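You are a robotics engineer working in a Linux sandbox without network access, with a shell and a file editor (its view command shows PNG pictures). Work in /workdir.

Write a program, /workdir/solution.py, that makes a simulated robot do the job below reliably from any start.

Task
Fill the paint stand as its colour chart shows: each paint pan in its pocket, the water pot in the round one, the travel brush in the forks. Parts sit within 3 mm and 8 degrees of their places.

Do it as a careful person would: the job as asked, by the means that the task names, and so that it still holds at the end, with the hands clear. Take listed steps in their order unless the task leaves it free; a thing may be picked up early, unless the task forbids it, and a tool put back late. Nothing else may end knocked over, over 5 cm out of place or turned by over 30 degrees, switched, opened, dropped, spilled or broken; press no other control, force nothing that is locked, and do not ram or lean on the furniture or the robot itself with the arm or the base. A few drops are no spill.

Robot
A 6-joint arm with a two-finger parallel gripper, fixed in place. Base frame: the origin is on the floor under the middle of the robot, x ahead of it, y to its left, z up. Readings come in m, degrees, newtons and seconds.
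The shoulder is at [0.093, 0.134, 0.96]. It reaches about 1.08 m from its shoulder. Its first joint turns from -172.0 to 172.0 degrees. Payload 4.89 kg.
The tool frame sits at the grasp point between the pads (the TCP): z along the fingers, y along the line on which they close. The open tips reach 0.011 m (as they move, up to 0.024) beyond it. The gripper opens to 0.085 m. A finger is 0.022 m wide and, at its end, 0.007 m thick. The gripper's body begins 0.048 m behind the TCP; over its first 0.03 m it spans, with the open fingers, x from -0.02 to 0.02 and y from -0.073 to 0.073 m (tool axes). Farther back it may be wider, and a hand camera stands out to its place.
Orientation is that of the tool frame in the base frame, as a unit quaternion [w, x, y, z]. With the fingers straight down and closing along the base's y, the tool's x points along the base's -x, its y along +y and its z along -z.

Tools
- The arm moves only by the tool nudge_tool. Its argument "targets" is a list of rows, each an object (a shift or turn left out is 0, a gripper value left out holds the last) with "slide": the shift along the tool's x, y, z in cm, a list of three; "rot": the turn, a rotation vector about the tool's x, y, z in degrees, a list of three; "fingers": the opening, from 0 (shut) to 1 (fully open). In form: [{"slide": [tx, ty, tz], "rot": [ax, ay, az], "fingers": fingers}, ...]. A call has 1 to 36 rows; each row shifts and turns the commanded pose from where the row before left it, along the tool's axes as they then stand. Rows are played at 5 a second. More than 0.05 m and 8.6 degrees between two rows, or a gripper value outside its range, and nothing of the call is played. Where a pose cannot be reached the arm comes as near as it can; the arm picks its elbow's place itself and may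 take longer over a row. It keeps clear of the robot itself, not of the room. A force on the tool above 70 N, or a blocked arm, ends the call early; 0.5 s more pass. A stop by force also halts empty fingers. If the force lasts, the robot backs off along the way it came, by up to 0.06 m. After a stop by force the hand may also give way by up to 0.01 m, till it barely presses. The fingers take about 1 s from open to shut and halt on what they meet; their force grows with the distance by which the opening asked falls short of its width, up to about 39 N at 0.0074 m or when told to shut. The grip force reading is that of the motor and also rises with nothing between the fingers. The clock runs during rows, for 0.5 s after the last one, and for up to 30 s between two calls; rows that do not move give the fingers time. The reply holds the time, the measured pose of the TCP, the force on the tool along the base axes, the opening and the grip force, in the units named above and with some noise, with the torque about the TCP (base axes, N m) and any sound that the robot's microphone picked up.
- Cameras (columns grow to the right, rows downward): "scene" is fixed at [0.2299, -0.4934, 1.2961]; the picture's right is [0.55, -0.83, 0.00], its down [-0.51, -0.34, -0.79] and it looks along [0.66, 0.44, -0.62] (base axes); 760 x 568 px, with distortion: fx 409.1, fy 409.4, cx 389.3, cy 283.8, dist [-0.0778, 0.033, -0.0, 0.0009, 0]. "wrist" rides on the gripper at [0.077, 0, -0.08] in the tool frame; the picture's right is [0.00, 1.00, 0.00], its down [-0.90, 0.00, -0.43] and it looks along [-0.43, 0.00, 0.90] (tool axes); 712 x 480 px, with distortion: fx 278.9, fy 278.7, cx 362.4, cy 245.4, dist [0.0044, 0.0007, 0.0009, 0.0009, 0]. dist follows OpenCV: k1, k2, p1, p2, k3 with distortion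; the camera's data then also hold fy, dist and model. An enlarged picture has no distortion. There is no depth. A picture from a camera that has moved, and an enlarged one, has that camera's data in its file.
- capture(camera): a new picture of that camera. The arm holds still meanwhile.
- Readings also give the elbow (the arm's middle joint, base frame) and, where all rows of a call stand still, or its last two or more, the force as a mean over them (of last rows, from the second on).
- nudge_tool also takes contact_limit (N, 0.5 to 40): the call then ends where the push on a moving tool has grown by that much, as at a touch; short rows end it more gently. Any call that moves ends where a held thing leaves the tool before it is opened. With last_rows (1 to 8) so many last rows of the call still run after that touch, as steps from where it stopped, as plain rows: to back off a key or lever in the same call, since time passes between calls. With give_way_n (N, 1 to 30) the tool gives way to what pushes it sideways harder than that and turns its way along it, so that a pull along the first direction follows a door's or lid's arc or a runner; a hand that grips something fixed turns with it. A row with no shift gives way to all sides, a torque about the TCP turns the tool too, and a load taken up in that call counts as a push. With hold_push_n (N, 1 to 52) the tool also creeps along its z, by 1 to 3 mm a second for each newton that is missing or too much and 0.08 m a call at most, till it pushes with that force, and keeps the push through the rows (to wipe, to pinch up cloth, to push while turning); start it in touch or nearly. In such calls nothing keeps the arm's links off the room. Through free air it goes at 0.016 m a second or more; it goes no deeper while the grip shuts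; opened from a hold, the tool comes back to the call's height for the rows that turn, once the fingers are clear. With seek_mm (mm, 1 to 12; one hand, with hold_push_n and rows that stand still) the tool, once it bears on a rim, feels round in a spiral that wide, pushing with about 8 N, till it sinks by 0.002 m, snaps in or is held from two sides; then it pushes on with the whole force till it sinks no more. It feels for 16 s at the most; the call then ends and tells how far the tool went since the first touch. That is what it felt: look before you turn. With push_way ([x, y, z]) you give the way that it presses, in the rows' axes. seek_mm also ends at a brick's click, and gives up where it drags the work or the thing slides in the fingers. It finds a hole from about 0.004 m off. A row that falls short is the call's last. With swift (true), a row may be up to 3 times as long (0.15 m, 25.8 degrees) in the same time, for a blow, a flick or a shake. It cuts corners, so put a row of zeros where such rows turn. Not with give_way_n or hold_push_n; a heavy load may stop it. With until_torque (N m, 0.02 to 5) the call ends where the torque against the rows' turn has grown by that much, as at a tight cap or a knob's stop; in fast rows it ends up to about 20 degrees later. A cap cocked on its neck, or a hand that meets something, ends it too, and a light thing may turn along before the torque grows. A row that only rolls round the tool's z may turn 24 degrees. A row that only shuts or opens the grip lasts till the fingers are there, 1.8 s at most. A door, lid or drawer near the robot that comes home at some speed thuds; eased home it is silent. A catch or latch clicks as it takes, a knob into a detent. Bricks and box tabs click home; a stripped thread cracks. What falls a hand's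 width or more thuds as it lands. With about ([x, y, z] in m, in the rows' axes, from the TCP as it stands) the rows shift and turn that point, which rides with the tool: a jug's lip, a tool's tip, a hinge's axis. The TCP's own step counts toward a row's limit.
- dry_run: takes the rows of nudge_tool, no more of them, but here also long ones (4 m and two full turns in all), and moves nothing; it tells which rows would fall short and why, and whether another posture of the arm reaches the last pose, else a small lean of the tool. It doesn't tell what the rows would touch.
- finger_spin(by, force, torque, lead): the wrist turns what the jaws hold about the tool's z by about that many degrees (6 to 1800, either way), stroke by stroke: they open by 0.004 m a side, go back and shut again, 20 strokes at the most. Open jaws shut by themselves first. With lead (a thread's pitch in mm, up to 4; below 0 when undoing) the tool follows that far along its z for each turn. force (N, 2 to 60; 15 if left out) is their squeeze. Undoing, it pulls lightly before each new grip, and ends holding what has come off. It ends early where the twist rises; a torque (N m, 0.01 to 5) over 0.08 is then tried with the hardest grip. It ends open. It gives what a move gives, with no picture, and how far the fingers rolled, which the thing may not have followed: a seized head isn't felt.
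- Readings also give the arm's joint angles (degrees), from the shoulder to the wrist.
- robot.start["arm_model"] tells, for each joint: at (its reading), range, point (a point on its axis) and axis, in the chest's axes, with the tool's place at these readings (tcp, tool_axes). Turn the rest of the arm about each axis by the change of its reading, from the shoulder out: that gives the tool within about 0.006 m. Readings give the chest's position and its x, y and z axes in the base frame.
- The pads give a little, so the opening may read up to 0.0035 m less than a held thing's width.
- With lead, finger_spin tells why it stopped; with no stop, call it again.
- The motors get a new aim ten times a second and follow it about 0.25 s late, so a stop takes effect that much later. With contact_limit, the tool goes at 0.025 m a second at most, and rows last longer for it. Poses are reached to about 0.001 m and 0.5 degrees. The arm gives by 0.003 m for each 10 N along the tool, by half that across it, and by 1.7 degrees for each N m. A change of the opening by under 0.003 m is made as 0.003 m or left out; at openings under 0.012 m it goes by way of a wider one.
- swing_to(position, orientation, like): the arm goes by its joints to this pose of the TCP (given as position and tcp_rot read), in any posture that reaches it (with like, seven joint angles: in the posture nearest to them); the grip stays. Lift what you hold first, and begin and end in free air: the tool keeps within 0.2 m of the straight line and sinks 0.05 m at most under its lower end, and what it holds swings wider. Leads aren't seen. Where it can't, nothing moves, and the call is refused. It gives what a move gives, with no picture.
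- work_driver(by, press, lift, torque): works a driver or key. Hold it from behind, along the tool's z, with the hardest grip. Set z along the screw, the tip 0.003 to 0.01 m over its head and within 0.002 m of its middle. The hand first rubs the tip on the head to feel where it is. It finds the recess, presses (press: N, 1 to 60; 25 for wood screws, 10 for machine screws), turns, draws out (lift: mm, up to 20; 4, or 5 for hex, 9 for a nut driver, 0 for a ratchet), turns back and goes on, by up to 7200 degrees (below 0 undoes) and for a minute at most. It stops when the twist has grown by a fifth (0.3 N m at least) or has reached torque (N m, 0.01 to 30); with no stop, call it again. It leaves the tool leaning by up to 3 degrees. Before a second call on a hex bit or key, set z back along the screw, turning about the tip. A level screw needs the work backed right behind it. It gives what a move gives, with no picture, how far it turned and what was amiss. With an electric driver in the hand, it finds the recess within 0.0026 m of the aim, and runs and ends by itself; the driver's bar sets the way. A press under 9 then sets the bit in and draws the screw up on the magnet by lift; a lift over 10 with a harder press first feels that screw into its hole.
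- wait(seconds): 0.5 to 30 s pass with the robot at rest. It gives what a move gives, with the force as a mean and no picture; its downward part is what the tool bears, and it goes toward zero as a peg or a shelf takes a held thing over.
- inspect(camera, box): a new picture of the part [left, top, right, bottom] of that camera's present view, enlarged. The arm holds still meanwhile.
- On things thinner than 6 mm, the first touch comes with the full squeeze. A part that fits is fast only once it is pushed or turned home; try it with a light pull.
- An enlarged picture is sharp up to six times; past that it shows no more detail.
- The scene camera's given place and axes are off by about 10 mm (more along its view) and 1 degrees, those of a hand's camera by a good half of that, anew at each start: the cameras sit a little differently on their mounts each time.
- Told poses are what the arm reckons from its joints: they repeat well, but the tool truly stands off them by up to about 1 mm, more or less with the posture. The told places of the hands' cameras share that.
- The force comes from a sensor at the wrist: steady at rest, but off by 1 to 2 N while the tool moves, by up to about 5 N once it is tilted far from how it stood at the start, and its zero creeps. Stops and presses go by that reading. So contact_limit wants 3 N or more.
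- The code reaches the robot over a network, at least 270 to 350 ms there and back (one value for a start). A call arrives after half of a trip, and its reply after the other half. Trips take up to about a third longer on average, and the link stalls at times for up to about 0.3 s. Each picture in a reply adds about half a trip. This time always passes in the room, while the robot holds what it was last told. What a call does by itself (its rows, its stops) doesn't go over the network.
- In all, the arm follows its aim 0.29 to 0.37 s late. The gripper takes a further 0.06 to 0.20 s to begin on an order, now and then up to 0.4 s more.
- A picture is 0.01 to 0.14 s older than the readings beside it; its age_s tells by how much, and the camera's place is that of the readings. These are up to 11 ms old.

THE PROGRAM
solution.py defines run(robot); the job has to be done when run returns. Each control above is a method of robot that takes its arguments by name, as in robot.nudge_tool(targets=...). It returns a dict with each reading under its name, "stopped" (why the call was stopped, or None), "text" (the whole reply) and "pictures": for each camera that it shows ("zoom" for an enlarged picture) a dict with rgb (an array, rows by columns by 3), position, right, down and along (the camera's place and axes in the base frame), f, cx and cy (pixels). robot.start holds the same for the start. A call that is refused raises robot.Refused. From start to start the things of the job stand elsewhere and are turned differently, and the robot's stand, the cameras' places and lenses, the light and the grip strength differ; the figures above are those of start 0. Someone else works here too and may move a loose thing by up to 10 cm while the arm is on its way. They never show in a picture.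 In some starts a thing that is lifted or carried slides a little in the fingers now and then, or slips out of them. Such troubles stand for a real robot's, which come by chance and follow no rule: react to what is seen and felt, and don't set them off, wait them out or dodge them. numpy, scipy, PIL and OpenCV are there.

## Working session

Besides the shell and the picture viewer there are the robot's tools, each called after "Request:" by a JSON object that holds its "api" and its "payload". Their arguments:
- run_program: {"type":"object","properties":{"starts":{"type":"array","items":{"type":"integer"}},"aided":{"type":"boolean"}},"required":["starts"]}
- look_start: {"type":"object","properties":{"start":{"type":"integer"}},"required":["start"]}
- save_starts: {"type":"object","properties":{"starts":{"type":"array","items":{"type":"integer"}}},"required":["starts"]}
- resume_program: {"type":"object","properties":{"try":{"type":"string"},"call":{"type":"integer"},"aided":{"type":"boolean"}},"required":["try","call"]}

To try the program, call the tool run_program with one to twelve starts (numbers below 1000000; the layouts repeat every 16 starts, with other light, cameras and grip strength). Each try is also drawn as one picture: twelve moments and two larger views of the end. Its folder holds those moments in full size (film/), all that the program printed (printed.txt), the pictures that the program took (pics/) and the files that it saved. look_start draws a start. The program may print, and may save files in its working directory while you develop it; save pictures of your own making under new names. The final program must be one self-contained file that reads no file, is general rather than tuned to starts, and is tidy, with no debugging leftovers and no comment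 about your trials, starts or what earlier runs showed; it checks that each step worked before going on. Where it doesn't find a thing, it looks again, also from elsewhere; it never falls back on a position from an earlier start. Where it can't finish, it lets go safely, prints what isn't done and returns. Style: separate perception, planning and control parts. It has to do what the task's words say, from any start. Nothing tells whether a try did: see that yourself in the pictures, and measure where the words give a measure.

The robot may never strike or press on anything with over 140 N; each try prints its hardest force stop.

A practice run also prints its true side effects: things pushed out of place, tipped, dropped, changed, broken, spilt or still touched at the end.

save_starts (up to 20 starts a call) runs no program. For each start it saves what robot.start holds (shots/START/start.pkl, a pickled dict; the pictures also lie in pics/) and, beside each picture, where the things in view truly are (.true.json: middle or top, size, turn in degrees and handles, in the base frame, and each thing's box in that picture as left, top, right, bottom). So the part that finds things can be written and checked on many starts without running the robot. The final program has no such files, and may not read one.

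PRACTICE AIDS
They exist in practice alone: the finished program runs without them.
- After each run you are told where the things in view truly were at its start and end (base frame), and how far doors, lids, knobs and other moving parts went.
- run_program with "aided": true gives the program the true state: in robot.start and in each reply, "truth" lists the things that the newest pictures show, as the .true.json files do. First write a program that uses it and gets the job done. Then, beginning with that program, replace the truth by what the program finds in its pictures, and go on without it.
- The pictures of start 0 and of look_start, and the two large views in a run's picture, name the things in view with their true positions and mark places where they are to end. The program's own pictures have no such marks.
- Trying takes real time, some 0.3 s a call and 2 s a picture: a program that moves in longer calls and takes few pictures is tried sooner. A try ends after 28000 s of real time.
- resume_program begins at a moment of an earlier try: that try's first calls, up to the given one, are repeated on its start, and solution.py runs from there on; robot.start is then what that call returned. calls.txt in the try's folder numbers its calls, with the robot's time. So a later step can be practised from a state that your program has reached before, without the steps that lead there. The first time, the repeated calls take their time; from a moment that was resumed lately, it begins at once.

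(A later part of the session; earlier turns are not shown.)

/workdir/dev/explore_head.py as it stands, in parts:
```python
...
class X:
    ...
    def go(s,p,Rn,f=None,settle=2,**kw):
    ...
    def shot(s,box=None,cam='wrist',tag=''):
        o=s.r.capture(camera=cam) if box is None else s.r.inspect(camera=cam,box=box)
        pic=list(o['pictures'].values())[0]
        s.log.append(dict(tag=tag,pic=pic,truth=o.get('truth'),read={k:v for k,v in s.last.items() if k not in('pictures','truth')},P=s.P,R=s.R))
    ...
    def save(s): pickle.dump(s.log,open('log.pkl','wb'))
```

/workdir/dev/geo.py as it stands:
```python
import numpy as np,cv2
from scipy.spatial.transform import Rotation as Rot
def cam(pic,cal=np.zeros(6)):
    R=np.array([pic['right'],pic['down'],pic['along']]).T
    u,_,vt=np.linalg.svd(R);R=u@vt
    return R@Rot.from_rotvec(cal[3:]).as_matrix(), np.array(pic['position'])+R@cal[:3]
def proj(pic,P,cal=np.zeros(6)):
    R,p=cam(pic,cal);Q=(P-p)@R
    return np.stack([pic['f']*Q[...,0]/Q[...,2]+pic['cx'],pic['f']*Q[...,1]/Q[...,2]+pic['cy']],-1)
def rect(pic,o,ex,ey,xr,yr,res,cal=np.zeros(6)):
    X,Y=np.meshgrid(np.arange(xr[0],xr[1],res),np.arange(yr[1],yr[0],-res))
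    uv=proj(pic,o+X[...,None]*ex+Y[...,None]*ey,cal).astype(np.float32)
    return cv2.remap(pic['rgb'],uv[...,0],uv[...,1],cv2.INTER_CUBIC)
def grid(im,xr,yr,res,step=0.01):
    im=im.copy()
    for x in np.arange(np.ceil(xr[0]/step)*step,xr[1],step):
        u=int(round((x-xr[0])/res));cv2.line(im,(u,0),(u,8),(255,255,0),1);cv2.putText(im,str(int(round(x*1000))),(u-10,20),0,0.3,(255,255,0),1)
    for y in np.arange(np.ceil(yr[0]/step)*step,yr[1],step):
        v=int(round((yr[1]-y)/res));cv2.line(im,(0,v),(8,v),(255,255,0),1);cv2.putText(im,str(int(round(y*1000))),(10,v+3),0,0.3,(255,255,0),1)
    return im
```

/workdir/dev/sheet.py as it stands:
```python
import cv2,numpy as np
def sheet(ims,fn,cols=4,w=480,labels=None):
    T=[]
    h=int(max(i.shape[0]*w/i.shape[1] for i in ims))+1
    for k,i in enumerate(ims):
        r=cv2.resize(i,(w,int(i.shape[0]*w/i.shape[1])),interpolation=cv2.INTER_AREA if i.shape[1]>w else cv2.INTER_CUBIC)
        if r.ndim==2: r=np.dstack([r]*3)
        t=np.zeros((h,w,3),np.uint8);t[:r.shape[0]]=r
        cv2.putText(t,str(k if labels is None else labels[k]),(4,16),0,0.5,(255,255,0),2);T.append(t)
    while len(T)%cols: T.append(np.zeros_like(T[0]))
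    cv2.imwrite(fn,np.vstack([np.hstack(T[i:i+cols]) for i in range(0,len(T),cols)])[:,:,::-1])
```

View /workdir/dev/a.png

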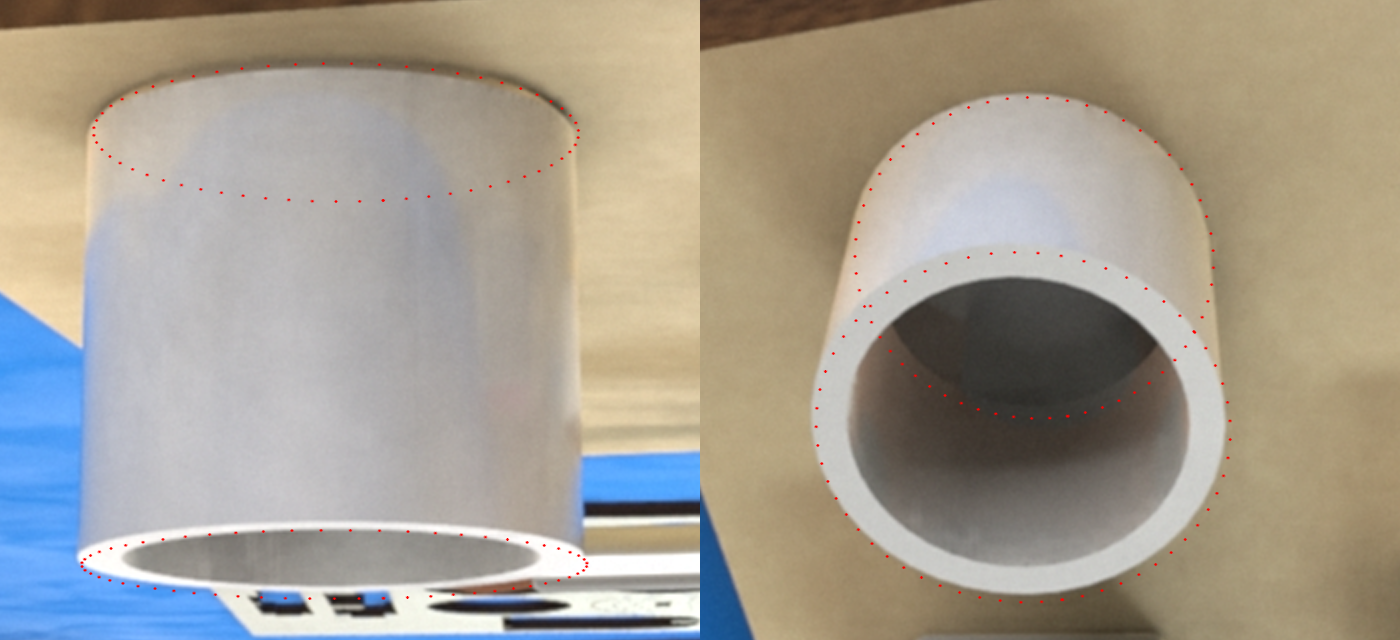

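```bash
cd /workdir; cat > dev/reach.py <<'E'
import json,numpy as np
from scipy.spatial.transform import Rotation as Rot
def down(yaw,pitch=0,roll=0):
    c,s=np.cos(np.radians(yaw)),np.sin(np.radians(yaw))
    return np.array([[c,s,0],[s,-c,0],[0,0,-1.]])@Rot.from_euler('YX',[pitch,roll],degrees=True).as_matrix()
def ik(p,R):
    W=p-0.242*R[:,2]-[0.06,0,0.96]
    q1=np.arctan2(W[1],W[0])-np.arcsin(0.134/np.hypot(W[0],W[1]))
    n=np.array([-np.sin(q1),np.cos(q1),0]);a=np.cross(R[:,2],n);a/=np.linalg.norm(a)
    W1=W-0.1*a-0.134*n
    return 0.817-np.linalg.norm(W1),np.degrees(np.arctan2(R[:,0]@np.cross(a,R[:,2]),-R[:,0]@a))
def best(tip,yaw,M=0.004):
    for t in range(0,40):
        for pi in sorted(range(-35,36),key=abs):
            for ro in{t,-t}:
                R=down(yaw,pi,ro);m,q=ik(tip-0.024*R[:,2],R)
                if m>M: return pi,ro,round(q)
for s in range(16):
    T={x['name']:x for x in json.load(open(f'shots/{s}/pics/000_scene.true.json'))['things']}
    st=T['paint stand'];a=np.radians(st['yaw']);ex=np.array([np.cos(a),np.sin(a),0]);ey=np.array([-np.sin(a),np.cos(a),0])
    o=np.r_[st['centre'][:2],.769]-.014*ey
    out=[]
    for nm,(x,y) in [(f'b{i}',(-.088+.031*i,.034)) for i in range(5)]+[(f'f{i}',(-.088+.031*i,-.018)) for i in range(5)]+[('pot',(.084,.024)),('br',(-.014,-.055))]:
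        tip=o+x*ex+y*ey+[0,0,.012*(nm in('pot','br'))];yaw=st['yaw']-90
        R=down(yaw);m,q=ik(tip+[0,0,.024],R)
        if m<0.004 or abs(q)>173: out.append(f'{nm}: m={m*1e3:.0f} q7={q:.0f} {best(tip,yaw) if m<.004 else ""}')
    print(s,st['yaw'],'; '.join(out))
    out=[]
    for n,t in T.items():
        if 'paint pan' in n or n in('water pot','travel brush'):
            m,q=ik(np.array(t['centre'])+[0,0,.024],down(180))
            if m<0.01: out.append(f'{n.split()[0]} {m*1e3:.0f} yaw {t["yaw"]}')
    if out: print('     picks',out)
E
python3 dev/reach.py
```

```text
0 20.0 
1 -90.0 
2 13.0 
3 -161.0 
4 80.0 b1: m=86 q7=173 ; b2: m=84 q7=175 ; b3: m=81 q7=177 ; b4: m=77 q7=180 ; f1: m=34 q7=174 ; f2: m=32 q7=176 ; f3: m=29 q7=178 ; f4: m=25 q7=180 ; pot: m=57 q7=-177 ; br: m=-7 q7=177 (3, 0, 176)
5 160.0 
6 1.0 
7 -155.0 
8 -19.0 
9 -176.0 
10 -178.0 b0: m=-67 q7=76 (-9, -15, 76); b1: m=-36 q7=76 (-6, -8, 76); b2: m=-5 q7=76 (-10, -1, 78); f0: m=-63 q7=79 (0, -15, 79); f1: m=-32 q7=79 (0, -8, 79); f2: m=-1 q7=79 (0, -1, 79)
     picks ['green 4 yaw -65.0', 'travel -21 yaw -88.0']
11 11.0 pot: m=-9 q7=-104 (8, 2, -102)
     picks ['yellow -4 yaw -82.0']
12 65.0 b0: m=114 q7=-177 ; b1: m=106 q7=-175 ; f0: m=63 q7=-177 ; f1: m=56 q7=-175 
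     picks ['travel -12 yaw -90.0']
13 -163.0 
14 168.0 
15 -78.0 
```

```bash
cd /workdir
cat dev/explore_head.py > solution.py; cat >> solution.py <<'E'
def run(robot):
    x=X(robot)
    sc=robot.start['pictures']['scene']
    if abs(sc['f']-409.1)<.01:
        p=np.array([0.6,-0.24,1.0]);v=sc['position']-(p+[0,0,.08]);hd=np.degrees(np.arctan2(v[1],v[0]))%360;el=np.degrees(np.arctan2(v[2],np.hypot(*v[:2])))
        q=np.array([sc['right'],sc['down'],sc['along']])@(-v);u,w=sc['f']*q[:2]/q[2]+[sc['cx'],sc['cy']]
        B=[int(u-170),int(w-127),int(u+170),int(w+127)]
        for f in(0.3,1):
            x.go(p,down(hd,el),f,settle=6);x.shot(B,cam='scene',tag='front')
        x.go(p,down(hd-90,0,el),0.3,settle=6);x.shot(B,cam='scene',tag='side')
    x.go([0.82,-0.04,1.11],down(180),1.0)
    for B in([10,40,366,280],[184,40,540,280],[356,40,712,280],[0,0,712,480]):
        try: x.shot(B,tag='over')
        except robot.Refused as e: print(e)
    x.save()
E
```

```text
(no output)
```

Request:
{"api": "run_program", "payload": {"starts": [0,4,6,10], "aided": true}}

```text
start 0: the program ran to its end; ended at 18 s after 11 calls; force stops 0; side effects: none; picture: runs/007_start0/film.png
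truly, at the start (base frame, m): paint stand middle [0.832, -0.072, 0.813], turned 20.0 degrees; yellow paint pan middle [0.866, 0.24, 0.772], turned -84.0 degrees; orange paint pan middle [0.809, -0.353, 0.772], turned -11.0 degrees; red paint pan middle [0.81, 0.139, 0.772], turned -163.0 degrees; pink paint pan middle [0.757, -0.246, 0.772], turned -101.0 degrees; purple paint pan middle [0.817, 0.194, 0.772], turned 173.0 degrees; blue paint pan middle [0.77, 0.242, 0.772], turned -22.0 degrees; teal paint pan middle [0.817, -0.245, 0.772], turned -76.0 degrees; green paint pan middle [0.823, 0.245, 0.772], turned -4.0 degrees; brown paint pan middle [0.812, -0.301, 0.772], turned -96.0 degrees; black paint pan middle [0.771, 0.19, 0.772], turned -92.0 degrees; water pot middle [0.753, -0.342, 0.782], turned -91.0 degrees; travel brush middle [0.87, -0.301, 0.782], turned -91.0 degrees; pan board middle [0.815, 0.19, 0.758], turned -92.0 degrees
truly, at the end (base frame, m): paint stand middle [0.832, -0.072, 0.813], turned 20.0 degrees; yellow paint pan middle [0.866, 0.24, 0.772], turned -84.0 degrees; orange paint pan middle [0.809, -0.353, 0.772], turned -11.0 degrees; red paint pan middle [0.81, 0.139, 0.772], turned -163.0 degrees; pink paint pan middle [0.757, -0.246, 0.772], turned -101.0 degrees; purple paint pan middle [0.817, 0.194, 0.772], turned 173.0 degrees; blue paint pan middle [0.77, 0.242, 0.772], turned -22.0 degrees; teal paint pan middle [0.817, -0.245, 0.772], turned -76.0 degrees; green paint pan middle [0.823, 0.245, 0.772], turned -4.0 degrees; brown paint pan middle [0.812, -0.301, 0.772], turned -96.0 degrees; black paint pan middle [0.771, 0.19, 0.772], turned -92.0 degrees; water pot middle [0.753, -0.342, 0.782], turned -91.0 degrees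; travel brush middle [0.87, -0.301, 0.782], turned -91.0 degrees; pan board middle [0.815, 0.19, 0.758], turned -92.0 degrees; front bumper middle [1.043, -0.023, 0.751], turned -12.0 degrees; brush board middle [0.812, -0.299, 0.768], turned -91.0 degrees

start 4: the program ran to its end; ended at 5 s after 5 calls; force stops 0; side effects: none; picture: runs/007_start4/film.png
truly, at the start (base frame, m): paint stand middle [0.92, -0.058, 0.813], turned 80.0 degrees; yellow paint pan middle [0.919, 0.231, 0.772], turned -85.0 degrees; orange paint pan middle [0.86, -0.341, 0.772], turned -97.0 degrees; red paint pan middle [0.87, 0.2, 0.772], turned -42.0 degrees; pink paint pan middle [0.808, -0.245, 0.772], turned -109.0 degrees; purple paint pan middle [0.92, 0.195, 0.772], turned -105.0 degrees; blue paint pan middle [0.856, 0.25, 0.772], turned 142.0 degrees; teal paint pan middle [0.868, -0.252, 0.772], turned -84.0 degrees; green paint pan middle [0.895, 0.138, 0.772], turned -73.0 degrees; brown paint pan middle [0.855, -0.307, 0.772], turned -104.0 degrees; black paint pan middle [0.826, 0.193, 0.772], turned -90.0 degrees; water pot middle [0.791, -0.339, 0.782], turned -99.0 degrees; travel brush middle [0.913, -0.315, 0.782], turned -99.0 degrees
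truly, at the end (base frame, m): paint stand middle [0.92, -0.058, 0.813], turned 80.0 degrees; yellow paint pan middle [0.919, 0.231, 0.772], turned -85.0 degrees; orange paint pan middle [0.86, -0.341, 0.772], turned -97.0 degrees; red paint pan middle [0.87, 0.2, 0.772], turned -42.0 degrees; pink paint pan middle [0.808, -0.245, 0.772], turned -109.0 degrees; purple paint pan middle [0.92, 0.195, 0.772], turned -105.0 degrees; blue paint pan middle [0.856, 0.25, 0.772], turned 142.0 degrees; teal paint pan middle [0.868, -0.252, 0.772], turned -84.0 degrees; green paint pan middle [0.895, 0.138, 0.772], turned -73.0 degrees; brown paint pan middle [0.855, -0.307, 0.772], turned -104.0 degrees; black paint pan middle [0.826, 0.193, 0.772], turned -90.0 degrees; water pot middle [0.791, -0.339, 0.782], turned -99.0 degrees; travel brush middle [0.913, -0.315, 0.782], turned -99.0 degrees; pan board middle [0.87, 0.195, 0.758], turned -90.0 degrees; brush board middle [0.855, -0.305, 0.768], turned -99.0 degrees

start 6: the program ran to its end; ended at 5 s after 5 calls; force stops 0; side effects: none; picture: runs/007_start6/film.png
truly, at the start (base frame, m): paint stand middle [0.738, 0.087, 0.813], turned 1.0 degrees; yellow paint pan middle [0.77, 0.347, 0.772], turned -82.0 degrees; orange paint pan middle [0.718, -0.249, 0.772], turned -10.0 degrees; red paint pan middle [0.672, 0.241, 0.772], turned 5.0 degrees; pink paint pan middle [0.664, -0.143, 0.772], turned -100.0 degrees; purple paint pan middle [0.77, 0.295, 0.772], turned -105.0 degrees; blue paint pan middle [0.721, 0.328, 0.772], turned -172.0 degrees; teal paint pan middle [0.724, -0.141, 0.772], turned -75.0 degrees; green paint pan middle [0.719, 0.255, 0.772], turned -25.0 degrees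; brown paint pan middle [0.734, -0.19, 0.772], turned -30.0 degrees; black paint pan middle [0.676, 0.293, 0.772], turned -90.0 degrees; water pot middle [0.662, -0.239, 0.782], turned -90.0 degrees; travel brush middle [0.778, -0.196, 0.782], turned -90.0 degrees; brush board middle [0.72, -0.195, 0.768], turned -90.0 degrees
truly, at the end (base frame, m): paint stand middle [0.738, 0.087, 0.813], turned 1.0 degrees; yellow paint pan middle [0.77, 0.347, 0.772], turned -82.0 degrees; orange paint pan middle [0.718, -0.249, 0.772], turned -10.0 degrees; red paint pan middle [0.672, 0.241, 0.772], turned 5.0 degrees; pink paint pan middle [0.664, -0.143, 0.772], turned -100.0 degrees; purple paint pan middle [0.77, 0.295, 0.772], turned -105.0 degrees; blue paint pan middle [0.721, 0.328, 0.772], turned -172.0 degrees; teal paint pan middle [0.724, -0.141, 0.772], turned -75.0 degrees; green paint pan middle [0.719, 0.255, 0.772], turned -25.0 degrees; brown paint pan middle [0.734, -0.19, 0.772], turned -30.0 degrees; black paint pan middle [0.676, 0.293, 0.772], turned -90.0 degrees; water pot middle [0.662, -0.239, 0.782], turned -90.0 degrees; travel brush middle [0.778, -0.196, 0.782], turned -90.0 degrees; front bumper middle [0.943, 0.077, 0.751], turned -12.0 degrees; brush board middle [0.72, -0.195, 0.768], turned -90.0 degrees; axle bar middle [0.983, 0.03, 0.751], turned -80.0 degrees

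start 10: the program ran to its end; ended at 6 s after 5 calls; force stops 0; side effects: none; picture: runs/007_start10/film.png
truly, at the start (base frame, m): paint stand middle [0.959, -0.048, 0.813], turned -178.0 degrees; yellow paint pan middle [0.927, 0.246, 0.772], turned -87.0 degrees; orange paint pan middle [0.895, -0.354, 0.772], turned -8.0 degrees; red paint pan middle [0.872, 0.141, 0.772], turned 5.0 degrees; pink paint pan middle [0.838, -0.25, 0.772], turned -98.0 degrees; purple paint pan middle [0.944, 0.2, 0.772], turned -65.0 degrees; blue paint pan middle [0.874, 0.245, 0.772], turned -20.0 degrees; teal paint pan middle [0.898, -0.246, 0.772], turned -73.0 degrees; green paint pan middle [0.968, 0.141, 0.772], turned -65.0 degrees; brown paint pan middle [0.896, -0.302, 0.772], turned -93.0 degrees; black paint pan middle [0.914, 0.163, 0.772], turned -89.0 degrees; water pot middle [0.839, -0.346, 0.782], turned -88.0 degrees; travel brush middle [0.954, -0.299, 0.782], turned -88.0 degrees
truly, at the end (base frame, m): paint stand middle [0.959, -0.048, 0.813], turned -178.0 degrees; yellow paint pan middle [0.927, 0.246, 0.772], turned -87.0 degrees; orange paint pan middle [0.895, -0.354, 0.772], turned -8.0 degrees; red paint pan middle [0.872, 0.141, 0.772], turned 5.0 degrees; pink paint pan middle [0.838, -0.25, 0.772], turned -98.0 degrees; purple paint pan middle [0.944, 0.2, 0.772], turned -65.0 degrees; blue paint pan middle [0.874, 0.245, 0.772], turned -20.0 degrees; teal paint pan middle [0.898, -0.246, 0.772], turned -73.0 degrees; green paint pan middle [0.968, 0.141, 0.772], turned -65.0 degrees; brown paint pan middle [0.896, -0.302, 0.772], turned -93.0 degrees; black paint pan middle [0.914, 0.163, 0.772], turned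 -89.0 degrees; water pot middle [0.839, -0.346, 0.782], turned -88.0 degrees; travel brush middle [0.954, -0.299, 0.782], turned -88.0 degrees; pan board middle [0.92, 0.195, 0.758], turned -90.0 degrees; brush board middle [0.896, -0.3, 0.768], turned -88.0 degrees
```

```bash
cd /workdir; python3 - <<'E'
import pickle,sys,numpy as np,cv2
sys.path.insert(0,'dev')
from geo import *
from sheet import sheet
L=pickle.load(open('runs/007_start0/log.pkl','rb'))
T=[]
for l,k in zip(L[:3],(1,1,0)):
    xr=(-.11,.11);yr=(-.05,.2)
    im=rect(l['pic'],l['P'],l['R'][:,k],-l['R'][:,2],xr,yr,.0004)
    im=(255*(im/255.)**.6).astype(np.uint8)
    T.append(grid(im,xr,yr,.0004))
O=[]
for s in(4,6,10):
    O.append(cv2.resize(pickle.load(open(f'runs/007_start{s}/log.pkl','rb'))[-1]['pic']['rgb'],(T[0].shape[1],370),interpolation=cv2.INTER_AREA))
cv2.imwrite('dev/a.png',np.vstack([np.hstack(T),np.hstack(O)])[:,:,::-1])
print([(l['pic']['f'],l['pic']['cx'],l['pic']['cy'],l['pic']['rgb'].shape,'dist' in l['pic']) for l in L[3:]])
E
```

```text
[(558.9, 703.6, 411.5, (481, 712, 3), False), (558.8, 357.3, 411.5, (481, 712, 3), False), (558.9, 16.3, 411.5, (481, 712, 3), False), (280.3, 363.3, 246.4, (481, 712, 3), False)]
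```

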